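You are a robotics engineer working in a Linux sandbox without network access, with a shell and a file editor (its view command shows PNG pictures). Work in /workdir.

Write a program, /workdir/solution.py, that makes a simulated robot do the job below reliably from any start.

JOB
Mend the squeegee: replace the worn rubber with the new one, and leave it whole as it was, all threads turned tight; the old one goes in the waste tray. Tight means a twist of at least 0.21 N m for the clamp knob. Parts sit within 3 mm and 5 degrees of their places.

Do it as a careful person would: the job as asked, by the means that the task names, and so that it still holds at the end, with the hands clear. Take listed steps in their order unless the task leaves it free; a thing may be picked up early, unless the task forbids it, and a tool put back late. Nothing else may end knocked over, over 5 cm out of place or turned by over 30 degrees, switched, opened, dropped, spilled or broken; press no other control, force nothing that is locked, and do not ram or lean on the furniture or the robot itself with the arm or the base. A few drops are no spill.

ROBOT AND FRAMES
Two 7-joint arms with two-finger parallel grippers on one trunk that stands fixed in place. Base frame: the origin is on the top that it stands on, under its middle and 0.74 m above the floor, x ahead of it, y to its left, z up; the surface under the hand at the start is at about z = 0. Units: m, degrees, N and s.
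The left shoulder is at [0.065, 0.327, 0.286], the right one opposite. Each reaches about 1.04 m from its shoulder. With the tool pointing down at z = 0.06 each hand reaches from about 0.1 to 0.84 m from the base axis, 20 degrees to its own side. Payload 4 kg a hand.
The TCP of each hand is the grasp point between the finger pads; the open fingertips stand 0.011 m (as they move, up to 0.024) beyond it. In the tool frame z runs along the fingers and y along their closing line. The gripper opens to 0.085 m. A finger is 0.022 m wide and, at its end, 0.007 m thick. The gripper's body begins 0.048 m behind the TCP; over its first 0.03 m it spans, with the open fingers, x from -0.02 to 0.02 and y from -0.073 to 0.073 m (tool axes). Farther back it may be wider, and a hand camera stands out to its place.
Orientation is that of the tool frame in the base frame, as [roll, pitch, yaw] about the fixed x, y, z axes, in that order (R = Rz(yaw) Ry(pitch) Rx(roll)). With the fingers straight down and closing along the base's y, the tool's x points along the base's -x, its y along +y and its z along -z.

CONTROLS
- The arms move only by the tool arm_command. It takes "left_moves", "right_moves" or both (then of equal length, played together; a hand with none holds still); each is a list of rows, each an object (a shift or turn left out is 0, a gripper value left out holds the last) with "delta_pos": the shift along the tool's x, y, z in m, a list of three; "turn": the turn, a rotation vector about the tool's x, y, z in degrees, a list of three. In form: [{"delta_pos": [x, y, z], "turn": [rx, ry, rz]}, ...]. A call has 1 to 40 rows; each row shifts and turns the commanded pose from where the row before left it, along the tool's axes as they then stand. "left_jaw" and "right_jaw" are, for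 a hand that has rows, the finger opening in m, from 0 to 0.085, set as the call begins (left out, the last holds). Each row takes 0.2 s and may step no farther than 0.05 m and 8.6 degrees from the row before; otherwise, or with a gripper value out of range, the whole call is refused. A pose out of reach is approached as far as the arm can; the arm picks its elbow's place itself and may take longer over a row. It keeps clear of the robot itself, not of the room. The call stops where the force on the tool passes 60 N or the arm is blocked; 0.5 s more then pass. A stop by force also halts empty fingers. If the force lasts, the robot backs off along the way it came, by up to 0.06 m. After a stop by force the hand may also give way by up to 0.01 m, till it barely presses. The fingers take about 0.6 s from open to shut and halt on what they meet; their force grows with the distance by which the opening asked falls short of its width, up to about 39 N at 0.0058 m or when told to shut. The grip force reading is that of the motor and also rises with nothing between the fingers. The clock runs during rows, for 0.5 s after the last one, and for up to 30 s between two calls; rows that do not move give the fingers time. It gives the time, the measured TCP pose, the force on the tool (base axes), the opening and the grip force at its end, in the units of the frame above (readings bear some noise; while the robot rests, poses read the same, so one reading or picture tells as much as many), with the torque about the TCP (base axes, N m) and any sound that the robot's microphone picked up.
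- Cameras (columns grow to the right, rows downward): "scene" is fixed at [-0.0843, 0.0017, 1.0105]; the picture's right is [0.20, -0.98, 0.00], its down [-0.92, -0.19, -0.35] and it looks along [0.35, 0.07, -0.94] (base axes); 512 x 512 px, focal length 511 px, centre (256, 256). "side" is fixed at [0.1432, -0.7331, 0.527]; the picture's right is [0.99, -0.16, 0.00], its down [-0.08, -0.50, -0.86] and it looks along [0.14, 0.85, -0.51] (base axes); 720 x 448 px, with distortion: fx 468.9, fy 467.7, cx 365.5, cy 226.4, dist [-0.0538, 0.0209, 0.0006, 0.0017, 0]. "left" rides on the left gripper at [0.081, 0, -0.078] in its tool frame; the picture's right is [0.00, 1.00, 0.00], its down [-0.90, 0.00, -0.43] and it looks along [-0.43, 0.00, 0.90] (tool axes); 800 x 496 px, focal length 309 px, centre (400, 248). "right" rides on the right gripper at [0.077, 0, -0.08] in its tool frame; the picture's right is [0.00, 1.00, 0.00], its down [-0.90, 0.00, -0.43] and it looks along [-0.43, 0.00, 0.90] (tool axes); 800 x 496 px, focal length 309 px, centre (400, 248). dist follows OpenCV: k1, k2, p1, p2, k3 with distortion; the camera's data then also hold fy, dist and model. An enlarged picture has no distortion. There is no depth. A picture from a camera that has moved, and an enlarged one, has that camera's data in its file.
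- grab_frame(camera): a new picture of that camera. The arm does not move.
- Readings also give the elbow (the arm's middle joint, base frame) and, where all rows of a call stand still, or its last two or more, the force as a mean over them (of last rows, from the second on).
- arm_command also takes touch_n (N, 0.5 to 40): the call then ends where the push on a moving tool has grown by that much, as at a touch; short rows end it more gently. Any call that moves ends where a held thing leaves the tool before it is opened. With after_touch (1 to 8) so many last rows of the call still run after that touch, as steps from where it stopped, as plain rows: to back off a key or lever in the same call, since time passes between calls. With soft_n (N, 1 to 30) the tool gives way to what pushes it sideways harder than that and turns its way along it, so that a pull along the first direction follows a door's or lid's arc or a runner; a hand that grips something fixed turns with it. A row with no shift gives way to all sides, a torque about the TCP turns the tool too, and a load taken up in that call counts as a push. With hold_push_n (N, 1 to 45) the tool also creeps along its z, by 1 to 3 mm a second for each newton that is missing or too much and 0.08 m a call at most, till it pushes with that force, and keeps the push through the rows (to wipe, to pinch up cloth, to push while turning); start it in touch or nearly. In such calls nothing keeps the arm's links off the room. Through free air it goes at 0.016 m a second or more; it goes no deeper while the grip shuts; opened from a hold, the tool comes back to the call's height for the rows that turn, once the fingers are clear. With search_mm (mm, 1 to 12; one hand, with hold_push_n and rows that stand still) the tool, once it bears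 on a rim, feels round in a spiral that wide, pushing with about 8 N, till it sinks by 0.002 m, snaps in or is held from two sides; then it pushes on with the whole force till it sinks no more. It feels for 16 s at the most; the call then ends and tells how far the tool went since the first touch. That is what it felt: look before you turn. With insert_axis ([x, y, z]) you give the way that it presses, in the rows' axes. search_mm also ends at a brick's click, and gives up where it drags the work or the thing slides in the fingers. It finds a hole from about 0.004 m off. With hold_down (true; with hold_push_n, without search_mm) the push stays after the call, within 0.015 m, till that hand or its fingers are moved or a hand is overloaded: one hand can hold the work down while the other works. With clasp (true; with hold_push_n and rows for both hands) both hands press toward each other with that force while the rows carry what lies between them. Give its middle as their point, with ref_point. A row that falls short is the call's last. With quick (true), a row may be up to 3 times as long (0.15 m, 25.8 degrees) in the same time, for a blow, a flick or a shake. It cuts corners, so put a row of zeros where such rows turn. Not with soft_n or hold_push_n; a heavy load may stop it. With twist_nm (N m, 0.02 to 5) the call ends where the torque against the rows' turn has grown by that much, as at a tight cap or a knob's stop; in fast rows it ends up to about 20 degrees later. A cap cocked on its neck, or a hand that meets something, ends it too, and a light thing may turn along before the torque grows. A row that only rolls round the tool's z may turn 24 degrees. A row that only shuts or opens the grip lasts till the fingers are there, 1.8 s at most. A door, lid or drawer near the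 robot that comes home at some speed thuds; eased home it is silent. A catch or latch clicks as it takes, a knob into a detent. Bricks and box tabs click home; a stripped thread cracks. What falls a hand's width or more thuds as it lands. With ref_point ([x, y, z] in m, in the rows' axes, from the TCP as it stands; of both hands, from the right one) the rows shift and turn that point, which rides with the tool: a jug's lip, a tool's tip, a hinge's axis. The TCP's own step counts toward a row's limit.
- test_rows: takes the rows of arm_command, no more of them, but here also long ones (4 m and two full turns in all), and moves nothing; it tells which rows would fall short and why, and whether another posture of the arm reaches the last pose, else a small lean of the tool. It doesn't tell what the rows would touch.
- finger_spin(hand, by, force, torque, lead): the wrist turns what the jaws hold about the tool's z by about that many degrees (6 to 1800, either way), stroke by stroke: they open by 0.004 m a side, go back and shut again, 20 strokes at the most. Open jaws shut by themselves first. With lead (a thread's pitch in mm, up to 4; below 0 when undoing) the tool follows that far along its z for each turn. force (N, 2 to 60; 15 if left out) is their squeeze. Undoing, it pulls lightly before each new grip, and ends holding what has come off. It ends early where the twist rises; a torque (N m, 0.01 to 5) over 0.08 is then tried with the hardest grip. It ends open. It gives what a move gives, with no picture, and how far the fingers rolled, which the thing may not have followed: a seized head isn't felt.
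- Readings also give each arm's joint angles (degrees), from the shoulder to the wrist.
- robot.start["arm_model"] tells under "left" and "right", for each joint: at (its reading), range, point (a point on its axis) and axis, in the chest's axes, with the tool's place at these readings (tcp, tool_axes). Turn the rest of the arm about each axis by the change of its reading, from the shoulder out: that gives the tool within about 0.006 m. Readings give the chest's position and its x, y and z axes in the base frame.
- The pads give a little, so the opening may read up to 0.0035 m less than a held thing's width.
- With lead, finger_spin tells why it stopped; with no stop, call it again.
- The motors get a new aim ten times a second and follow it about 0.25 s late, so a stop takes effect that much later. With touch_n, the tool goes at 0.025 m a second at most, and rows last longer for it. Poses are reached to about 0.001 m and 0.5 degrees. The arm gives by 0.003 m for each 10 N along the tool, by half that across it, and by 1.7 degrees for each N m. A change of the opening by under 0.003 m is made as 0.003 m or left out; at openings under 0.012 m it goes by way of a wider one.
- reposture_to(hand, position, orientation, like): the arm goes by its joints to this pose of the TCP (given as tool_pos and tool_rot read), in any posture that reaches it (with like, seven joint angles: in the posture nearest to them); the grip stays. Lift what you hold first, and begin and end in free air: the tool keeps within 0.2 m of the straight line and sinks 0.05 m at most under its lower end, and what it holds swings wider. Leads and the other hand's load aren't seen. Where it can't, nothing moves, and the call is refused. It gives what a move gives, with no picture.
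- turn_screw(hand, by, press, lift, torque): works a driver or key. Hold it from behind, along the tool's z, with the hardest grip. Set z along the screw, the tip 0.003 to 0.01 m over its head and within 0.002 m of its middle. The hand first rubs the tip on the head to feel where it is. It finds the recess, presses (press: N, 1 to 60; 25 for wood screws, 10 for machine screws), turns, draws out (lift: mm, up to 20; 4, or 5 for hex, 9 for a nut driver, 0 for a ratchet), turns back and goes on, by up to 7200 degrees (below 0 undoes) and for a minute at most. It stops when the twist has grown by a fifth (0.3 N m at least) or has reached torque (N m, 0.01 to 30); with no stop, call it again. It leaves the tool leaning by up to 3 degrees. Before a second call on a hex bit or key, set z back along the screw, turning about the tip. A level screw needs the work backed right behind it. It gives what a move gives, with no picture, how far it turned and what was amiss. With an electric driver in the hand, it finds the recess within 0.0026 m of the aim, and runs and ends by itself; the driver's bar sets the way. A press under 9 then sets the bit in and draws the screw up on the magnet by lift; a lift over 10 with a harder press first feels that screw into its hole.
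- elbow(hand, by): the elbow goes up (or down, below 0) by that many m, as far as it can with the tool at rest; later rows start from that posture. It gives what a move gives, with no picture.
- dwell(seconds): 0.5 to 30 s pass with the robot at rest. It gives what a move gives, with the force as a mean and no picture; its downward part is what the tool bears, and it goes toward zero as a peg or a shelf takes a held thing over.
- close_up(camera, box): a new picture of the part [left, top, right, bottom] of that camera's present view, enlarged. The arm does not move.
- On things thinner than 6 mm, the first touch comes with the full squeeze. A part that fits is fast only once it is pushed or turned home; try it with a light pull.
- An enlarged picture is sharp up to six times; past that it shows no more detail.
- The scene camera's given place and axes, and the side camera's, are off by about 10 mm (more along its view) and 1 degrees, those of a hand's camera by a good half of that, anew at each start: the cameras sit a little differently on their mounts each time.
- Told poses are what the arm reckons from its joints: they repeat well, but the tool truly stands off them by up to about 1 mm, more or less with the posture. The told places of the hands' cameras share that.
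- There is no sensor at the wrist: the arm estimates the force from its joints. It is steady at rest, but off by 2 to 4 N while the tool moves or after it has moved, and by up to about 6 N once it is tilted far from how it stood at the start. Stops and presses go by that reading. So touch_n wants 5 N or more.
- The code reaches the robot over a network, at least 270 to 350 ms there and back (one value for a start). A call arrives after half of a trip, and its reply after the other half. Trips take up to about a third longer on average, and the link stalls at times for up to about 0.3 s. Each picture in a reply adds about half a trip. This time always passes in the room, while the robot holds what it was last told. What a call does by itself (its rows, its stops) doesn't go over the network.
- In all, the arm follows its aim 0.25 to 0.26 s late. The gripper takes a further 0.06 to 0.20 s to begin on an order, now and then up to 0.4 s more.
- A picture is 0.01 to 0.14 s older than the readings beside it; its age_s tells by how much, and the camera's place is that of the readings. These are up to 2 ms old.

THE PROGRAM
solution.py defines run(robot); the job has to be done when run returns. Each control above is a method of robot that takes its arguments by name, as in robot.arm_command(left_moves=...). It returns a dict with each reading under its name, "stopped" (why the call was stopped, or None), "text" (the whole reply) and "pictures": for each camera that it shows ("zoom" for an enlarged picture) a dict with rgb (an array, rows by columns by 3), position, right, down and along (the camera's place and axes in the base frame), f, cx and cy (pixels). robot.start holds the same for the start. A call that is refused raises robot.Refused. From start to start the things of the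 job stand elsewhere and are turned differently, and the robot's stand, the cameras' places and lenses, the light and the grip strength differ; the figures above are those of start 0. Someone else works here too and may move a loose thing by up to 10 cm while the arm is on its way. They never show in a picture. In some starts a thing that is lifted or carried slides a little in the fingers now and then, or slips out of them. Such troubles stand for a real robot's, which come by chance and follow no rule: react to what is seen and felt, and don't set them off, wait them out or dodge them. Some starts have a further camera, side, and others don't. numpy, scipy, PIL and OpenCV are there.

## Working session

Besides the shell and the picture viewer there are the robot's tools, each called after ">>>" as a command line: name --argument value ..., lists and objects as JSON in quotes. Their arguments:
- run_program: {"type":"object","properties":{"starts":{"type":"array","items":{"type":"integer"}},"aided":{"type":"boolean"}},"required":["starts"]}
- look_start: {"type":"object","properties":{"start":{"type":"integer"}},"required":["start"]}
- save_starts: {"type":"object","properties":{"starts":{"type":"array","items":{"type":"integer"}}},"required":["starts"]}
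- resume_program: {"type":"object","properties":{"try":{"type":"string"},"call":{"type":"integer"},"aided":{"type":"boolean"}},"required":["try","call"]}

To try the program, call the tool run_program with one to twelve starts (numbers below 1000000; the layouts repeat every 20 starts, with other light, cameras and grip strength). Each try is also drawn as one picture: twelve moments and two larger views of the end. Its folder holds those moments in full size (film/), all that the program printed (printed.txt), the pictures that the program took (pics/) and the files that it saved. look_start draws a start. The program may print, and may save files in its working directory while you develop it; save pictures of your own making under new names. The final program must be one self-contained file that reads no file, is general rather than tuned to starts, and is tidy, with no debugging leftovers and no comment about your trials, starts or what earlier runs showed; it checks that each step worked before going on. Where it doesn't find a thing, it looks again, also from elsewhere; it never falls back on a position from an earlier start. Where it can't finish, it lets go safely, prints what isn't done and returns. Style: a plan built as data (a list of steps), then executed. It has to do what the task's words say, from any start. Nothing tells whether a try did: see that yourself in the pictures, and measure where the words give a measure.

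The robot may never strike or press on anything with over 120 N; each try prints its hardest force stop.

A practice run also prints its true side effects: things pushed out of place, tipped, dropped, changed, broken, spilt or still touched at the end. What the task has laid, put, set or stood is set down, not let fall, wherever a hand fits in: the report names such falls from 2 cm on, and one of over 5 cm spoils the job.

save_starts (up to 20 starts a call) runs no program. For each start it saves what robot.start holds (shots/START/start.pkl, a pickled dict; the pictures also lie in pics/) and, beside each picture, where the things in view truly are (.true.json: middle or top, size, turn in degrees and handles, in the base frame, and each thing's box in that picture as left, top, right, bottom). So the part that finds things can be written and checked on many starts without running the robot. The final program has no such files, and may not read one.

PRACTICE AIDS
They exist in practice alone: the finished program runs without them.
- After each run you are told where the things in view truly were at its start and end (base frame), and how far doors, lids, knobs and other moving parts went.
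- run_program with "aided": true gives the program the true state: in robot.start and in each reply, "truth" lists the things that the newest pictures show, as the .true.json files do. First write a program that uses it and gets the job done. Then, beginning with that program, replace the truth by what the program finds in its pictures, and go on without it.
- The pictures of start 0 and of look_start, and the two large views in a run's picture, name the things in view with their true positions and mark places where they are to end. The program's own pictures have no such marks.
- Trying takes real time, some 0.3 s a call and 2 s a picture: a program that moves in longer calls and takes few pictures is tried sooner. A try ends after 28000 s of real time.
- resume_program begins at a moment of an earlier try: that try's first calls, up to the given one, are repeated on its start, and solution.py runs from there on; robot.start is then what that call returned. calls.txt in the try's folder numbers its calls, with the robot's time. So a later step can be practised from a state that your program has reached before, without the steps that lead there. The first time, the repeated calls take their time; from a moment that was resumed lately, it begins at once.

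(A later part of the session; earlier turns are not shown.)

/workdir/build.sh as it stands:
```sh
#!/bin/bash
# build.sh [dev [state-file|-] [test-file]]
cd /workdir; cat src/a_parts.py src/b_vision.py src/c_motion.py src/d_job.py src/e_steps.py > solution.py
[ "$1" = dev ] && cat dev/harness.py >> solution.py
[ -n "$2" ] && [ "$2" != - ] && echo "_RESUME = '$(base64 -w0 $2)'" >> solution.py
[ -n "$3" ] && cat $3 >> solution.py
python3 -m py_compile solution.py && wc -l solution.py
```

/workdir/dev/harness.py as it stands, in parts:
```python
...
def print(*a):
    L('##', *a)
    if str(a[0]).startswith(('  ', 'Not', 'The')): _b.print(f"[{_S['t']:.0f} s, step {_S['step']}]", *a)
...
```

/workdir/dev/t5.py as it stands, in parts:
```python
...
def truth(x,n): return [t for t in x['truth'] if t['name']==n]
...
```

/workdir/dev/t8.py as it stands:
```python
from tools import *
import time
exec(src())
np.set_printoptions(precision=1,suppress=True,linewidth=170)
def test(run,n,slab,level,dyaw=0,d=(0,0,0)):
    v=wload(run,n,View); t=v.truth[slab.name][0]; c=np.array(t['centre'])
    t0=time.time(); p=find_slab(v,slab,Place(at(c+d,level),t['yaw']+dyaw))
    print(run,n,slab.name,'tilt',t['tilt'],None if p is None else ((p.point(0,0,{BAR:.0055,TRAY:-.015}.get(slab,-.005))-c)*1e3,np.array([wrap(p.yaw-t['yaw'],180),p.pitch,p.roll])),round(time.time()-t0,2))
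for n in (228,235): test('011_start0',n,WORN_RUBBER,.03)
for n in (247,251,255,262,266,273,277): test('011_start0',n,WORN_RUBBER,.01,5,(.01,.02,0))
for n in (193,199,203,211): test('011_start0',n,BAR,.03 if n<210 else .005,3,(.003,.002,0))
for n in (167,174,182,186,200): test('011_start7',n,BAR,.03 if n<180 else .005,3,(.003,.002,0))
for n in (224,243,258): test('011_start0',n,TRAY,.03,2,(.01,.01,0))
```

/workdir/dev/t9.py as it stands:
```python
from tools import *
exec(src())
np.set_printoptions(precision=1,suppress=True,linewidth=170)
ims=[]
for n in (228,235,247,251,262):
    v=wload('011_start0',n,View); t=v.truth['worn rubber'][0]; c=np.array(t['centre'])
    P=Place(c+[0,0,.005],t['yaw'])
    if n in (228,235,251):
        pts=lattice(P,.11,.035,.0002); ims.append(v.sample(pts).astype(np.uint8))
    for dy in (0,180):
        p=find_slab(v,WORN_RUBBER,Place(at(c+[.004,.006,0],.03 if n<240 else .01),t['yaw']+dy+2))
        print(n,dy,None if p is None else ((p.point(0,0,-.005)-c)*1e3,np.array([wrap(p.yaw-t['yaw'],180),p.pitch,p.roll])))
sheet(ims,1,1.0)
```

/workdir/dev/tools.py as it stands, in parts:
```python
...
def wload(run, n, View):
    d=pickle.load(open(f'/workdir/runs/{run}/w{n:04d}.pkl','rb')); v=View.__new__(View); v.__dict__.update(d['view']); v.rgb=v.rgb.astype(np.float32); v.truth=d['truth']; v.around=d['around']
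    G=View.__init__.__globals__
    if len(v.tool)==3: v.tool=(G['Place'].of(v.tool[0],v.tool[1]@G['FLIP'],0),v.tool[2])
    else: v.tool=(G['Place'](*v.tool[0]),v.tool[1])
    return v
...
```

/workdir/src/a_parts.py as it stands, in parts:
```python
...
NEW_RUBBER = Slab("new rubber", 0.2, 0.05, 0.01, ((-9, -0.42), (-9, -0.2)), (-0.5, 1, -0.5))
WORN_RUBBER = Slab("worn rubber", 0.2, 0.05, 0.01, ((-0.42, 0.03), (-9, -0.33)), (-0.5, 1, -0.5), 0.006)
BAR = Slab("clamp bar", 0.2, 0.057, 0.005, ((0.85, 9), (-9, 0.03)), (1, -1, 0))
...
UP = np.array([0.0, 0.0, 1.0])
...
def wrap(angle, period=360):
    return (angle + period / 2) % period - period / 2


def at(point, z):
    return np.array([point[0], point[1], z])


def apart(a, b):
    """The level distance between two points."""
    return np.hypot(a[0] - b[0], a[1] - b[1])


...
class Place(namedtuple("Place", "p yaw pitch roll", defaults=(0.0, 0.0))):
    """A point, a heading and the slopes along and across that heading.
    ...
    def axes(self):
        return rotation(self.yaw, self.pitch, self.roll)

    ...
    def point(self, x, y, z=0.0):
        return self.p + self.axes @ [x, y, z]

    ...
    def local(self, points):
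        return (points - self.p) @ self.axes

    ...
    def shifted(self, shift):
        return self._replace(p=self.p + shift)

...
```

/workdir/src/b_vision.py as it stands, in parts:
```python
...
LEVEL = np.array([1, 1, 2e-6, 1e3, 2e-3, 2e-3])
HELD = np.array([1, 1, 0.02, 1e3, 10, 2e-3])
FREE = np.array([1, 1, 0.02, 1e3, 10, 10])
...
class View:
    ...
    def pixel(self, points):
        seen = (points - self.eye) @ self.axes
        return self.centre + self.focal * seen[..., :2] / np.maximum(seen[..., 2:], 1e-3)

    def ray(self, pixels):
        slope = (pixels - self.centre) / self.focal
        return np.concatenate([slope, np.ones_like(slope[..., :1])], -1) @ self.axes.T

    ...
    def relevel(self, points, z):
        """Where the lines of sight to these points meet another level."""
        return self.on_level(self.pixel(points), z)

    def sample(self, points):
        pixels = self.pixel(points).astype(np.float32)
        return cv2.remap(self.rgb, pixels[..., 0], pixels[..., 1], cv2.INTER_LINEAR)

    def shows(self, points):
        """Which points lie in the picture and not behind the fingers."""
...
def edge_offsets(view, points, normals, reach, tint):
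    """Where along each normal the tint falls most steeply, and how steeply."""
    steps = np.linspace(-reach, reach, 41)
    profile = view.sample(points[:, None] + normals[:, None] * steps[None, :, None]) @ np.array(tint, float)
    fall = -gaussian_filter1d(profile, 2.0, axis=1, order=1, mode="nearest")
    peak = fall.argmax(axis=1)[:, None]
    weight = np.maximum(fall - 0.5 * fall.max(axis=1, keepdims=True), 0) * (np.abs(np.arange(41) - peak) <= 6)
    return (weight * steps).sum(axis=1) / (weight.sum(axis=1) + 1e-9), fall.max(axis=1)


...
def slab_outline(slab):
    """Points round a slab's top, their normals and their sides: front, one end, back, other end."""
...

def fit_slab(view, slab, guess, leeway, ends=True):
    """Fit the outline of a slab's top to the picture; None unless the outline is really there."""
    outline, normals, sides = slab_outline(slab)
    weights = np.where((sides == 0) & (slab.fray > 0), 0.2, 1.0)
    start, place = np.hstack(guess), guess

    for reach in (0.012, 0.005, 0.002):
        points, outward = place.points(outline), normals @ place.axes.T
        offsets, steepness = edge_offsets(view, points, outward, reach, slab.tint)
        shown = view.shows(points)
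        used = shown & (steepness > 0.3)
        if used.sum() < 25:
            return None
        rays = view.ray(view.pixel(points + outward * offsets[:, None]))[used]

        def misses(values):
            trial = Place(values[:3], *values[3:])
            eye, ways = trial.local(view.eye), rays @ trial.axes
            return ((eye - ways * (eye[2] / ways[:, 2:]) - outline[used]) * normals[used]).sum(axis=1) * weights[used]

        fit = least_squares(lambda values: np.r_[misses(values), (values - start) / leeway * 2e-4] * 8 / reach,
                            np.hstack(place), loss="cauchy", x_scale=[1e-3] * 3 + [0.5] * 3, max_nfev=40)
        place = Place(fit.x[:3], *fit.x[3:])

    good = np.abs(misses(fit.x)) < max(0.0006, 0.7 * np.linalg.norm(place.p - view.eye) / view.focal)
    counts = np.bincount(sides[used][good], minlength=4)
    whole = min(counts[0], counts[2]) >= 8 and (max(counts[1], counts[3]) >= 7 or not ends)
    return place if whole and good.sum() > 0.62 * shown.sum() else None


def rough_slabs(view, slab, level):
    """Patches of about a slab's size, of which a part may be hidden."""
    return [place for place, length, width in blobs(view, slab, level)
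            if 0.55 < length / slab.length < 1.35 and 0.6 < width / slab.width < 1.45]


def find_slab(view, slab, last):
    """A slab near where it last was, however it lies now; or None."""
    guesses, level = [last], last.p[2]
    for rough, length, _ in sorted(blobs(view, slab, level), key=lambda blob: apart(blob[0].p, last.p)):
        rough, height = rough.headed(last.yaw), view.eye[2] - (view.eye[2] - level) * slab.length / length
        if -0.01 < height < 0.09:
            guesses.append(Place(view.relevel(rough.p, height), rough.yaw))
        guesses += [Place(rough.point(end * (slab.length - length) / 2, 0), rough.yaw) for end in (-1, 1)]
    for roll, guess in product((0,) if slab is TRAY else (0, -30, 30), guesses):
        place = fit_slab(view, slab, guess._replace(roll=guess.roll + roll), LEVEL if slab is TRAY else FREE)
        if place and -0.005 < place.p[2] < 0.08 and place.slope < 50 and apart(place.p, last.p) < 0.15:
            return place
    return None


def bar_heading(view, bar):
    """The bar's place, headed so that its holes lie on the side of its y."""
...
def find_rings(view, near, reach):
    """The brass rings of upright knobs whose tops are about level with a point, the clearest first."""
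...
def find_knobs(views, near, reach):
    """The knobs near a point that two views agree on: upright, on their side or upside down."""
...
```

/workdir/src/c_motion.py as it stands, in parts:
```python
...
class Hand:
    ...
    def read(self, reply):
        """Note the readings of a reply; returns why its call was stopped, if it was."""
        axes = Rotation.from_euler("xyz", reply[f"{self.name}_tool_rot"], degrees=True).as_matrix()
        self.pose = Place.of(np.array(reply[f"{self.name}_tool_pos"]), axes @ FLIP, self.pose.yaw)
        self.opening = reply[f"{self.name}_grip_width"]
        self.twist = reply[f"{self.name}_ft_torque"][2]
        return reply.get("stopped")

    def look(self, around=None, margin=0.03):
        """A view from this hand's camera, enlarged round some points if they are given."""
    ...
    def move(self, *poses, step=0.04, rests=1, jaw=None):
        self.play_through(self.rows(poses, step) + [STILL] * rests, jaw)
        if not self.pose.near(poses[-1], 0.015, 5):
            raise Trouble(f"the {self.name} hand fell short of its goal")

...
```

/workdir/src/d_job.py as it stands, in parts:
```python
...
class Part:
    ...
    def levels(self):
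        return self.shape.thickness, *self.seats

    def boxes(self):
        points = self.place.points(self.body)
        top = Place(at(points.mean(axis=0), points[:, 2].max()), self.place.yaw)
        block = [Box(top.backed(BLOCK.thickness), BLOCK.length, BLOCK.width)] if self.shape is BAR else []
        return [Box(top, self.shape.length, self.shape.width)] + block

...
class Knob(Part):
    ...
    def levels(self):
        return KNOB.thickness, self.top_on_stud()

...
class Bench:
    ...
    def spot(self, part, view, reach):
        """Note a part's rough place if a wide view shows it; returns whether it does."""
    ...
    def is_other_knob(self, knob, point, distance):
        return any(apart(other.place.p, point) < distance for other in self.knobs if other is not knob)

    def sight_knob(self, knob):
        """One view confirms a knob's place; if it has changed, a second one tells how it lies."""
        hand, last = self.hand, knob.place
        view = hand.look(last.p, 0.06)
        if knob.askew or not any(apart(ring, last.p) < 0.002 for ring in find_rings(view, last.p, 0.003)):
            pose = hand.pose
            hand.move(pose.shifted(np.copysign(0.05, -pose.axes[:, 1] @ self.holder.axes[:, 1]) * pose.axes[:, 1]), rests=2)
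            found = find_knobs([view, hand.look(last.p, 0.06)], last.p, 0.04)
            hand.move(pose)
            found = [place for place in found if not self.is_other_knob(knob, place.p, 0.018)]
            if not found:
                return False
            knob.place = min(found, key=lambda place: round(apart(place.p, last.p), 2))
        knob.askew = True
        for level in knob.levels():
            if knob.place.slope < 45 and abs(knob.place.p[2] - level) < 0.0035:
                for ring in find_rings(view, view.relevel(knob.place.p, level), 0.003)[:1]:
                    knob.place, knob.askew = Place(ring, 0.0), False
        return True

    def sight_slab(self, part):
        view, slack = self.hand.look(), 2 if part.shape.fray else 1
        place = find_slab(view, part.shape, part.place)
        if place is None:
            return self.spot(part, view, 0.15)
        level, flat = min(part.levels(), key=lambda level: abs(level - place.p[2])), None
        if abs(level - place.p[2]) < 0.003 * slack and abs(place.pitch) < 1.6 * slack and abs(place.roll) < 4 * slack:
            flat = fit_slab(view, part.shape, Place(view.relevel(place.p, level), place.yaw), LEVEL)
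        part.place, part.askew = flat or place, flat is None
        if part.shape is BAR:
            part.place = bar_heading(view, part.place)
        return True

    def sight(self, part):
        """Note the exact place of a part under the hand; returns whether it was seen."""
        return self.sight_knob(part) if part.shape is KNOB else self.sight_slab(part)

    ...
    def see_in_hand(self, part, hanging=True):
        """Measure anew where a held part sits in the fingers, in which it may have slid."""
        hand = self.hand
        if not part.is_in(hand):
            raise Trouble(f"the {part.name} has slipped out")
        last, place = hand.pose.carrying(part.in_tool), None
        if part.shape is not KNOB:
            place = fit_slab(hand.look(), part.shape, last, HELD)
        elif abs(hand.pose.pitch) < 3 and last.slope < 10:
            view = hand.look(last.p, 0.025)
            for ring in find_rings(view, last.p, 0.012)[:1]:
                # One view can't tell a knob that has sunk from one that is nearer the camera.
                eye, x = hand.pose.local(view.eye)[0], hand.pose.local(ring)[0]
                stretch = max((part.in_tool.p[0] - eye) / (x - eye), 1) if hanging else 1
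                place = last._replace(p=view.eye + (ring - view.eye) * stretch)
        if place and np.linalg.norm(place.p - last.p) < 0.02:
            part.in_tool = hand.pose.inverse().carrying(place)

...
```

View /tmp/a.png

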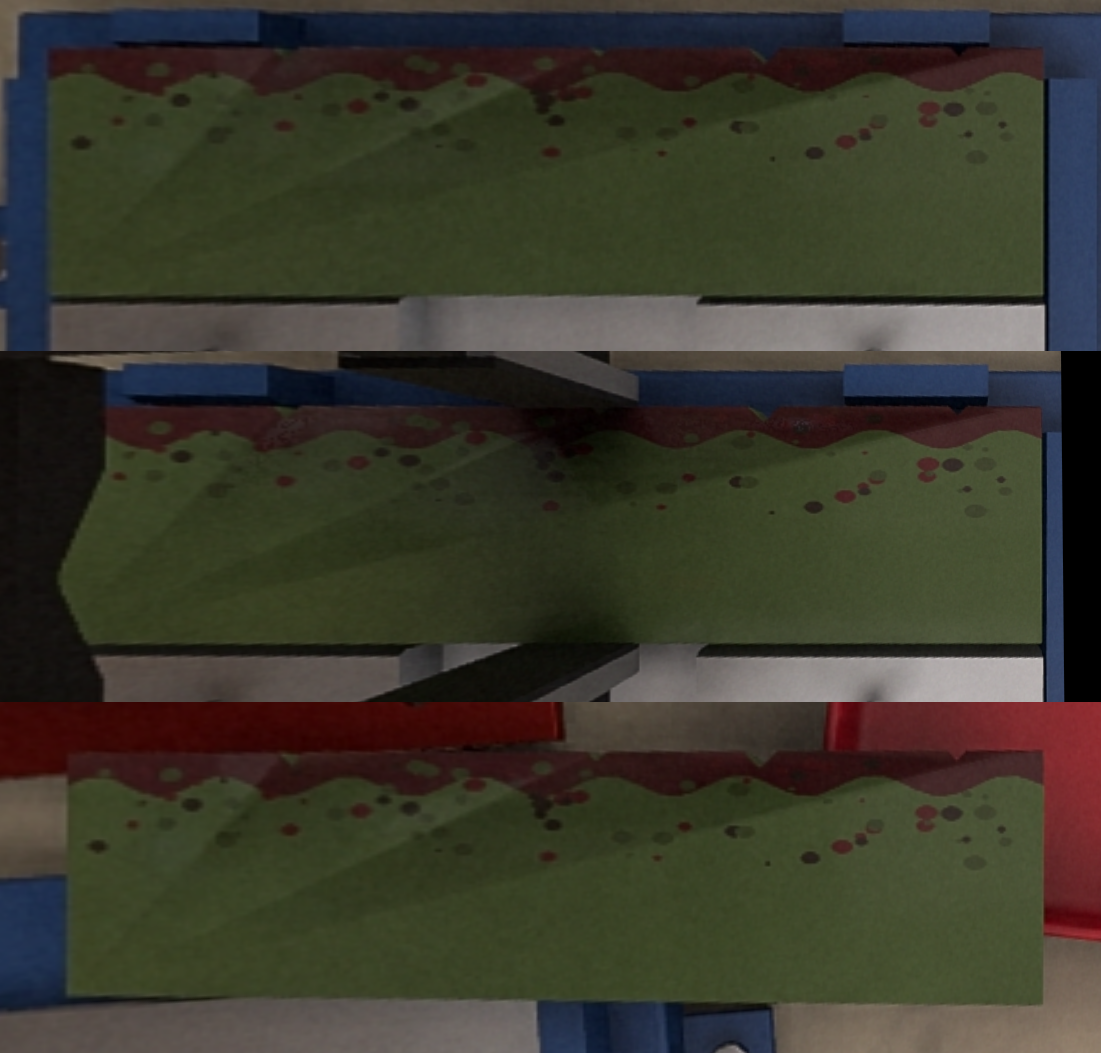

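```bash
cd /workdir && python3 - <<'E'
import re
p='src/b_vision.py'; s=open(p).read()
old=s[s.index('def fit_slab('):s.index('def rough_slabs(')]
new='''def fit_slab(views, slab, guess, leeway):
    """Fit the outline of a slab's top to some views; None unless the outline is really there."""
    outline, normals, sides = slab_outline(slab)
    frayed = (sides == 0) & (slab.fray > 0)
    start, place = np.hstack(guess), guess

    for reach in (0.012, 0.005, 0.002):
        points, outward = place.points(outline), normals @ place.axes.T
        shown, used, eyes, rays = 0, [], [], []
        for view in views:
            offsets, steepness = edge_offsets(view, points, outward, np.maximum(reach, 0.8 * slab.fray * frayed), slab.tint)
            visible = view.shows(points)
            clear = np.flatnonzero(visible & (steepness > 0.3))
            shown += visible.sum()
            used += list(clear)
            eyes += [view.eye] * len(clear)
            rays += list(view.ray(view.pixel(points + outward * offsets[:, None]))[clear])
        if len(used) < 25:
            return None
        used, eyes, rays = np.array(used), np.array(eyes), np.array(rays)

        def misses(values):
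            trial = Place(values[:3], *values[3:])
            starts, ways = trial.local(eyes), rays @ trial.axes
            hits = starts - ways * (starts[:, 2:] / ways[:, 2:])
            return ((hits - outline[used]) * normals[used]).sum(axis=1) * np.where(frayed[used], 0.12, 1)

        fit = least_squares(lambda values: np.r_[misses(values), (values - start) / leeway * 2e-4] * 8 / reach,
                            np.hstack(place), loss="cauchy", x_scale=[1e-3] * 3 + [0.5] * 3, max_nfev=40)
        place = Place(fit.x[:3], *fit.x[3:])

    good = np.abs(misses(fit.x)) < max(0.0006, 0.7 * np.linalg.norm(place.p - views[0].eye) / views[0].focal)
    counts = np.bincount(sides[used][good], minlength=4)
    whole = min(counts[0], counts[2]) >= 8 and max(counts[1], counts[3]) >= 7
    return place if whole and good.sum() > 0.62 * shown else None


'''
s=s.replace(old,new)
s=s.replace('''    steps = np.linspace(-reach, reach, 41)
    profile = view.sample(points[:, None] + normals[:, None] * steps[None, :, None]) @ np.array(tint, float)''','''    steps = np.linspace(-1, 1, 41) * np.reshape(reach, (-1, 1))
    profile = view.sample(points[:, None] + normals[:, None] * steps[..., None]) @ np.array(tint, float)''')
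s=s.replace('place = fit_slab(view, slab, guess._replace','place = fit_slab([view], slab, guess._replace')
open(p,'w').write(s)
p='src/a_parts.py'; s=open(p).read(); s=s.replace('(-0.5, 1, -0.5), 0.006)','(-0.5, 1, -0.5), 0.007)'); open(p,'w').write(s)
E
cd dev; cat >> t9.py <<'E'
vs=[wload('011_start0',n,View) for n in (247,251)]; t=vs[0].truth['worn rubber'][0]; c=np.array(t['centre'])
for v in vs:
    p=find_slab(v,WORN_RUBBER,Place(at(c+[.004,.006,0],.01),t['yaw']+2)); p=fit_slab(vs,WORN_RUBBER,p,FREE)
    print('both',None if p is None else ((p.point(0,0,-.005)-c)*1e3,np.array([wrap(p.yaw-t['yaw'],180),p.pitch,p.roll])))
E
python3 t9.py; python3 t8.py
```

```text
228 0 (array([-0.7,  1.2, -0.4]), array([-0.1, -0.1,  0.1]))
228 180 (array([6.1, 1.4, 0.4]), array([-0.1,  0.8,  1.1]))
235 0 (array([-0.3,  0.8, -4.3]), array([-0. , -0.3,  0.4]))
235 180 (array([ 2.1,  4. , 11.6]), array([-4.5, 19. , -3.4]))
247 0 (array([ 0.1, -0.3, -2.6]), array([ 0. , -4.1,  4.3]))
247 180 (array([6.4, 0.3, 0.1]), array([0.1, 2.8, 1. ]))
251 0 (array([-0.3,  1.6, -0.7]), array([-0.6, -4. , -5.8]))
251 180 (array([6.4, 2.2, 0.5]), array([ 0.2,  2.8, -0.2]))
262 0 (array([-0.5,  1.5, -1. ]), array([-0.2, -3.5, -1.9]))
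262 180 (array([5.9, 2.5, 2.1]), array([-0.1,  4.3, -0.5]))
both (array([ 0.1,  1. , -3. ]), array([ 0.5, -0.5, -0.1]))
both (array([ 0.1,  1. , -3. ]), array([ 0.5, -0.5, -0. ]))
011_start0 228 worn rubber tilt 0 (array([-0.7,  1.2, -0.4]), array([-0.1, -0.1,  0.2])) 0.02
011_start0 235 worn rubber tilt 0 (array([-0.2,  0.8, -4.6]), array([-0.1, -0.5,  0.3])) 0.02
011_start0 247 worn rubber tilt 2 (array([-0.4,  0.1, -0.7]), array([ 0.2, -2.4,  0.1])) 0.1
011_start0 251 worn rubber tilt 2 (array([-0.6,  6. , -1.4]), array([-0.2, -3.9,  0.3])) 0.03
011_start0 255 worn rubber tilt 2 (array([-1. , 15.4, -5.7]), array([ -0.4, -11. ,   3.5])) 0.04
011_start0 262 worn rubber tilt 2 (array([  0.6,  16.8, -13. ]), array([-0. , -3. ,  0.4])) 0.03
011_start0 266 worn rubber tilt 2 (array([-0.9, -0.9,  0.9]), array([ 0.3, -0.6, -1.5])) 0.03
011_start0 273 worn rubber tilt 2 (array([-1.2, 23.4, -6. ]), array([-1. , -9.7,  1.3])) 0.03
011_start0 277 worn rubber tilt 2 (array([-1.3, 21.8, -8.2]), array([ -1.2, -14.5,   0.8])) 0.03
011_start0 193 clamp bar tilt 0 (array([ 0.2,  0.3, -0.4]), array([-0.1, -0.4, -0.9])) 0.02
011_start0 199 clamp bar tilt 0 (array([-0.4,  0.3, -0.2]), array([-0.1, -0.2,  0.2])) 0.02
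011_start0 203 clamp bar tilt 0 (array([ 0.4, -0.2, -0.9]), array([-0.1, -0.3,  0.3])) 0.02
011_start0 211 clamp bar tilt 0 (array([-0. , -0.2, -1.3]), array([ 0. , -0.4,  0.2])) 0.02
011_start7 167 clamp bar tilt 0 (array([ 1. ,  0.6, -0.6]), array([0.1, 0.3, 0.1])) 0.02
011_start7 174 clamp bar tilt 0 (array([ 0.8,  0.1, -0.5]), array([ 0.1,  0.2, -0.7])) 0.02
011_start7 182 clamp bar tilt 177 (array([-0.9, -1. , 14.5]), array([ 0.3, -3.1,  3.1])) 0.05
011_start7 186 clamp bar tilt 177 (array([-0.3, -0.5, 13.6]), array([-0. , -2.7,  1.3])) 0.04
011_start7 200 clamp bar tilt 180 (array([ 0.9,  0.8, 14.5]), array([-0.2,  0.2, -4.7])) 0.03
011_start0 224 waste tray tilt 0 (array([-1.3,  0.7, -0.8]), array([-0.1,  0. , -0. ])) 0.05
011_start0 243 waste tray tilt 0 (array([-0.8,  0.9, -0. ]), array([ 0., -0., -0.])) 0.03
011_start0 258 waste tray tilt 0 (array([-0.7,  0.9, -0. ]), array([ 0.1, -0. , -0. ])) 0.03
```

```bash
cd /workdir && python3 - <<'E'
p='src/b_vision.py'; s=open(p).read()
s=s.replace("shown, used, eyes, rays = 0, [], [], []","shown, used, eyes, rays = np.zeros(4), [], [], []")
s=s.replace("shown += visible.sum()","shown += np.bincount(sides[visible], minlength=4)")
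s=s.replace('''    whole = min(counts[0], counts[2]) >= 8 and max(counts[1], counts[3]) >= 7
    return place if whole and good.sum() > 0.62 * shown else None''','''    whole = min(counts[0], counts[2]) >= 8 and max(counts[1], counts[3]) >= 7 and np.all(counts >= 0.4 * shown - 2)
    return place if whole and counts.sum() > 0.62 * shown.sum() else None''')
open(p,'w').write(s)
p='src/d_job.py'; s=open(p).read()
old=s[s.index('    def sight_knob('):s.index('        knob.askew = True\n        for level in knob.levels')]
new='''    def side_view(self, *around):
        """A second view from a little to one side, away from the back of the fixture."""
        pose = self.hand.pose
        aside = np.copysign(0.05, -pose.axes[:, 1] @ self.holder.axes[:, 1]) * at(pose.axes[:, 1], 0)
        self.hand.move(pose.shifted(aside + 0.01 * UP), rests=2)
        view = self.hand.look(*around)
        self.hand.move(pose)
        return view

    def sight_knob(self, knob):
        """One view confirms a knob's place; if it has changed, a second one tells how it lies."""
        last = knob.place
        view = self.hand.look(last.p, 0.06)
        if knob.askew or not any(apart(ring, last.p) < 0.002 for ring in find_rings(view, last.p, 0.003)):
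            found = find_knobs([view, self.side_view(last.p, 0.06)], last.p, 0.04)
            found = [place for place in found if not self.is_other_knob(knob, place.p, 0.018)]
            if not found:
                return False
            knob.place = min(found, key=lambda place: round(apart(place.p, last.p), 2))
'''
s=s.replace(old,new)
old=s[s.index('    def sight_slab('):s.index('    def sight(self')]
new='''    def sight_slab(self, part):
        """One view will do for a slab that lies flat; if it seems not to, a second one decides."""
        view = self.hand.look()
        place = find_slab(view, part.shape, part.place)
        if place is None:
            return self.spot(part, view, 0.15)
        if part.level_of(place) is None:
            place = fit_slab([view, self.side_view()], part.shape, place, FREE) or place
        level = part.level_of(place)
        flat = level and fit_slab([view], part.shape, Place(view.relevel(place.p, level), place.yaw), LEVEL)
        part.place, part.askew = flat or place, not flat
        if part.shape is BAR:
            part.place = bar_heading(view, part.place)
        return True

'''
s=s.replace(old,new)
s=s.replace('''    def boxes(self):
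        points = self.place.points(self.body)''','''    def level_of(self, place):
        """The usual level at which it lies flat if it is at this place, or None."""
        slack = 1.6 if self.shape.fray else 1
        level = min(self.levels(), key=lambda level: abs(level - place.p[2]))
        return level if max(abs(level - place.p[2]) / 0.003, abs(place.pitch) / 1.6, abs(place.roll) / 4) < slack else None

    def boxes(self):
        points = self.place.points(self.body)''')
s=s.replace("place = fit_slab(hand.look(), part.shape, last, HELD)","place = fit_slab([hand.look()], part.shape, last, HELD)")
open(p,'w').write(s)
E
cd dev; python3 t8.py; cd ..; ./build.sh dev
```

```text
011_start0 228 worn rubber tilt 0 (array([-0.7,  1.2, -0.4]), array([-0.1, -0.1,  0.2])) 0.04
011_start0 235 worn rubber tilt 0 (array([-0.2,  0.8, -4.6]), array([-0.1, -0.5,  0.3])) 0.02
011_start0 247 worn rubber tilt 2 (array([-0.4,  0.1, -0.7]), array([ 0.2, -2.4,  0.1])) 0.1
011_start0 251 worn rubber tilt 2 (array([-0.4,  1.5, -0.5]), array([ 0.1, -2.2,  0.1])) 0.05
011_start0 255 worn rubber tilt 2 (array([-0.5,  1.4, -1.9]), array([ 0.2, -1.3,  1.5])) 0.06
011_start0 262 worn rubber tilt 2 (array([-0.4,  1.4, -1.2]), array([ 0.1, -2.2,  0.3])) 0.05
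011_start0 266 worn rubber tilt 2 (array([-1. ,  1.6,  0.1]), array([ 0.1, -2.6, -0.4])) 0.05
011_start0 273 worn rubber tilt 2 (array([-0.4,  1.4, -0.6]), array([ 0.1, -2.1,  0.4])) 0.05
011_start0 277 worn rubber tilt 2 (array([-0.6,  1.3, -0.9]), array([ 0.2, -2.2, -0. ])) 0.05
011_start0 193 clamp bar tilt 0 (array([ 0.2,  0.3, -0.4]), array([-0.1, -0.4, -0.9])) 0.02
011_start0 199 clamp bar tilt 0 (array([-0.4,  0.3, -0.2]), array([-0.1, -0.2,  0.2])) 0.02
011_start0 203 clamp bar tilt 0 (array([ 0.4, -0.2, -0.9]), array([-0.1, -0.3,  0.3])) 0.02
011_start0 211 clamp bar tilt 0 (array([-0. , -0.2, -1.3]), array([ 0. , -0.4,  0.2])) 0.03
011_start7 167 clamp bar tilt 0 (array([ 1. ,  0.6, -0.6]), array([0.1, 0.3, 0.1])) 0.03
011_start7 174 clamp bar tilt 0 (array([ 0.8,  0.1, -0.5]), array([ 0.1,  0.2, -0.7])) 0.02
011_start7 182 clamp bar tilt 177 (array([-0.6, -0.8, 14.6]), array([-0. , -2.1,  1.9])) 0.05
011_start7 186 clamp bar tilt 177 (array([-0.3, -0.7, 14.2]), array([-0. , -2. ,  2.3])) 0.06
011_start7 200 clamp bar tilt 180 (array([ 0.9,  0.8, 14.5]), array([-0.2,  0.2, -4.7])) 0.03
011_start0 224 waste tray tilt 0 (array([-1.3,  0.7, -0.8]), array([-0.1,  0. , -0. ])) 0.05
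011_start0 243 waste tray tilt 0 (array([-0.8,  0.9, -0.6]), array([0.2, 0. , 0. ])) 0.04
011_start0 258 waste tray tilt 0 (array([-0.6,  0.7, -1.4]), array([ 0.2,  0. , -0. ])) 0.04
1503 solution.py
```

>>> run_program --starts '[0,7]' --aided true

```text
start 0: the program ran to its end; ended at 956 s after 507 calls; force stops 0; side effects: none; picture: runs/012_start0/film.png
truly, at the start (base frame, m): new rubber middle [0.199, 0.39, 0.019], turned -66.0 degrees; clamp bar middle [0.314, 0.11, 0.04], turned -90.0 degrees; clamp knob middle [0.328, 0.176, 0.045], turned -90.0 degrees; clamp knob middle [0.328, 0.044, 0.045], turned -90.0 degrees; worn rubber middle [0.29, 0.11, 0.025], turned -90.0 degrees; waste top [0.233, -0.19, 0.004], turned -80.0 degrees; squeegee holder middle [0.32, 0.11, 0.032], turned -90.0 degrees; squeegee leaflet middle [0.567, 0.121, 0.133], turned -71.0 degrees; waste tray middle [0.233, -0.19, 0.015], turned -80.0 degrees; ribbed rest middle [0.199, 0.39, 0.007], turned -66.0 degrees
truly, at the end (base frame, m): new rubber middle [0.29, 0.11, 0.025], turned -90.0 degrees; clamp bar middle [0.314, 0.11, 0.04], turned -90.0 degrees; clamp knob middle [0.328, 0.175, 0.045], turned 3.0 degrees; clamp knob middle [0.328, 0.043, 0.045], turned -4.0 degrees; worn rubber middle [0.236, -0.189, 0.009], turned -81.0 degrees; waste top [0.233, -0.191, 0.004], turned -80.0 degrees; ribbed rest middle [0.199, 0.39, 0.007], turned -66.0 degrees
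[508 s, step 8]    the new rubber does not lie in its seat
[536 s, step 8]    the new rubber does not lie in its seat
[955 s, step 14] The squeegee is mended.
real 1125 robot 955.3

start 7: the program ran to its end; ended at 674 s after 364 calls; force stops 0; side effects: none; picture: runs/012_start7/film.png
truly, at the start (base frame, m): new rubber middle [0.357, -0.089, 0.019], turned 10.0 degrees; clamp bar middle [0.59, 0.014, 0.04], turned 0.0 degrees; clamp knob middle [0.524, 0.028, 0.045], turned 0.0 degrees; clamp knob middle [0.656, 0.028, 0.045], turned 0.0 degrees; worn rubber middle [0.59, -0.01, 0.025], turned 0.0 degrees; waste top [0.864, -0.089, 0.004], turned -23.0 degrees; squeegee leaflet middle [0.516, 0.273, 0.133], turned -11.0 degrees; squeegee holder middle [0.59, 0.02, 0.032], turned 0.0 degrees; ribbed rest middle [0.357, -0.089, 0.007], turned 10.0 degrees
truly, at the end (base frame, m): new rubber middle [0.357, -0.089, 0.019], turned 10.0 degrees; clamp bar middle [0.59, -0.11, 0.011], turned 0.0 degrees; clamp knob middle [0.56, -0.189, 0.011], turned 123.0 degrees; clamp knob middle [0.63, -0.189, 0.011], turned 121.0 degrees; worn rubber middle [0.59, -0.011, 0.025], turned 0.0 degrees; waste top [0.864, -0.089, 0.004], turned -23.0 degrees; squeegee leaflet middle [0.516, 0.273, 0.133], turned -11.0 degrees
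[372 s, step 6]    the clamp bar does not lie flat on the bench
[399 s, step 6]    the clamp bar does not lie flat on the bench
[426 s, step 6]    the clamp bar does not lie flat on the bench
[453 s, step 6]    the clamp bar does not lie flat on the bench
[476 s, step 6]    the clamp bar does not lie flat on the bench
[504 s, step 6]    the clamp bar does not lie flat on the bench
[531 s, step 6]    the clamp bar does not lie flat on the bench
[555 s, step 6]    the clamp bar does not lie flat on the bench
[582 s, step 6]    the clamp bar does not lie flat on the bench
[609 s, step 6]    the clamp bar does not lie flat on the bench
[636 s, step 6]    the clamp bar does not lie flat on the bench
[659 s, step 6]    the clamp bar does not lie flat on the bench
[674 s, step 6] Not done: lift off the clamp bar; lay the worn rubber in the waste tray; lay the new rubber in the holder; put the clamp bar back; put the first knob on; turn the first knob tight; put the second knob on; turn the second knob tight; take the hands clear
real 707 robot 673.6
```

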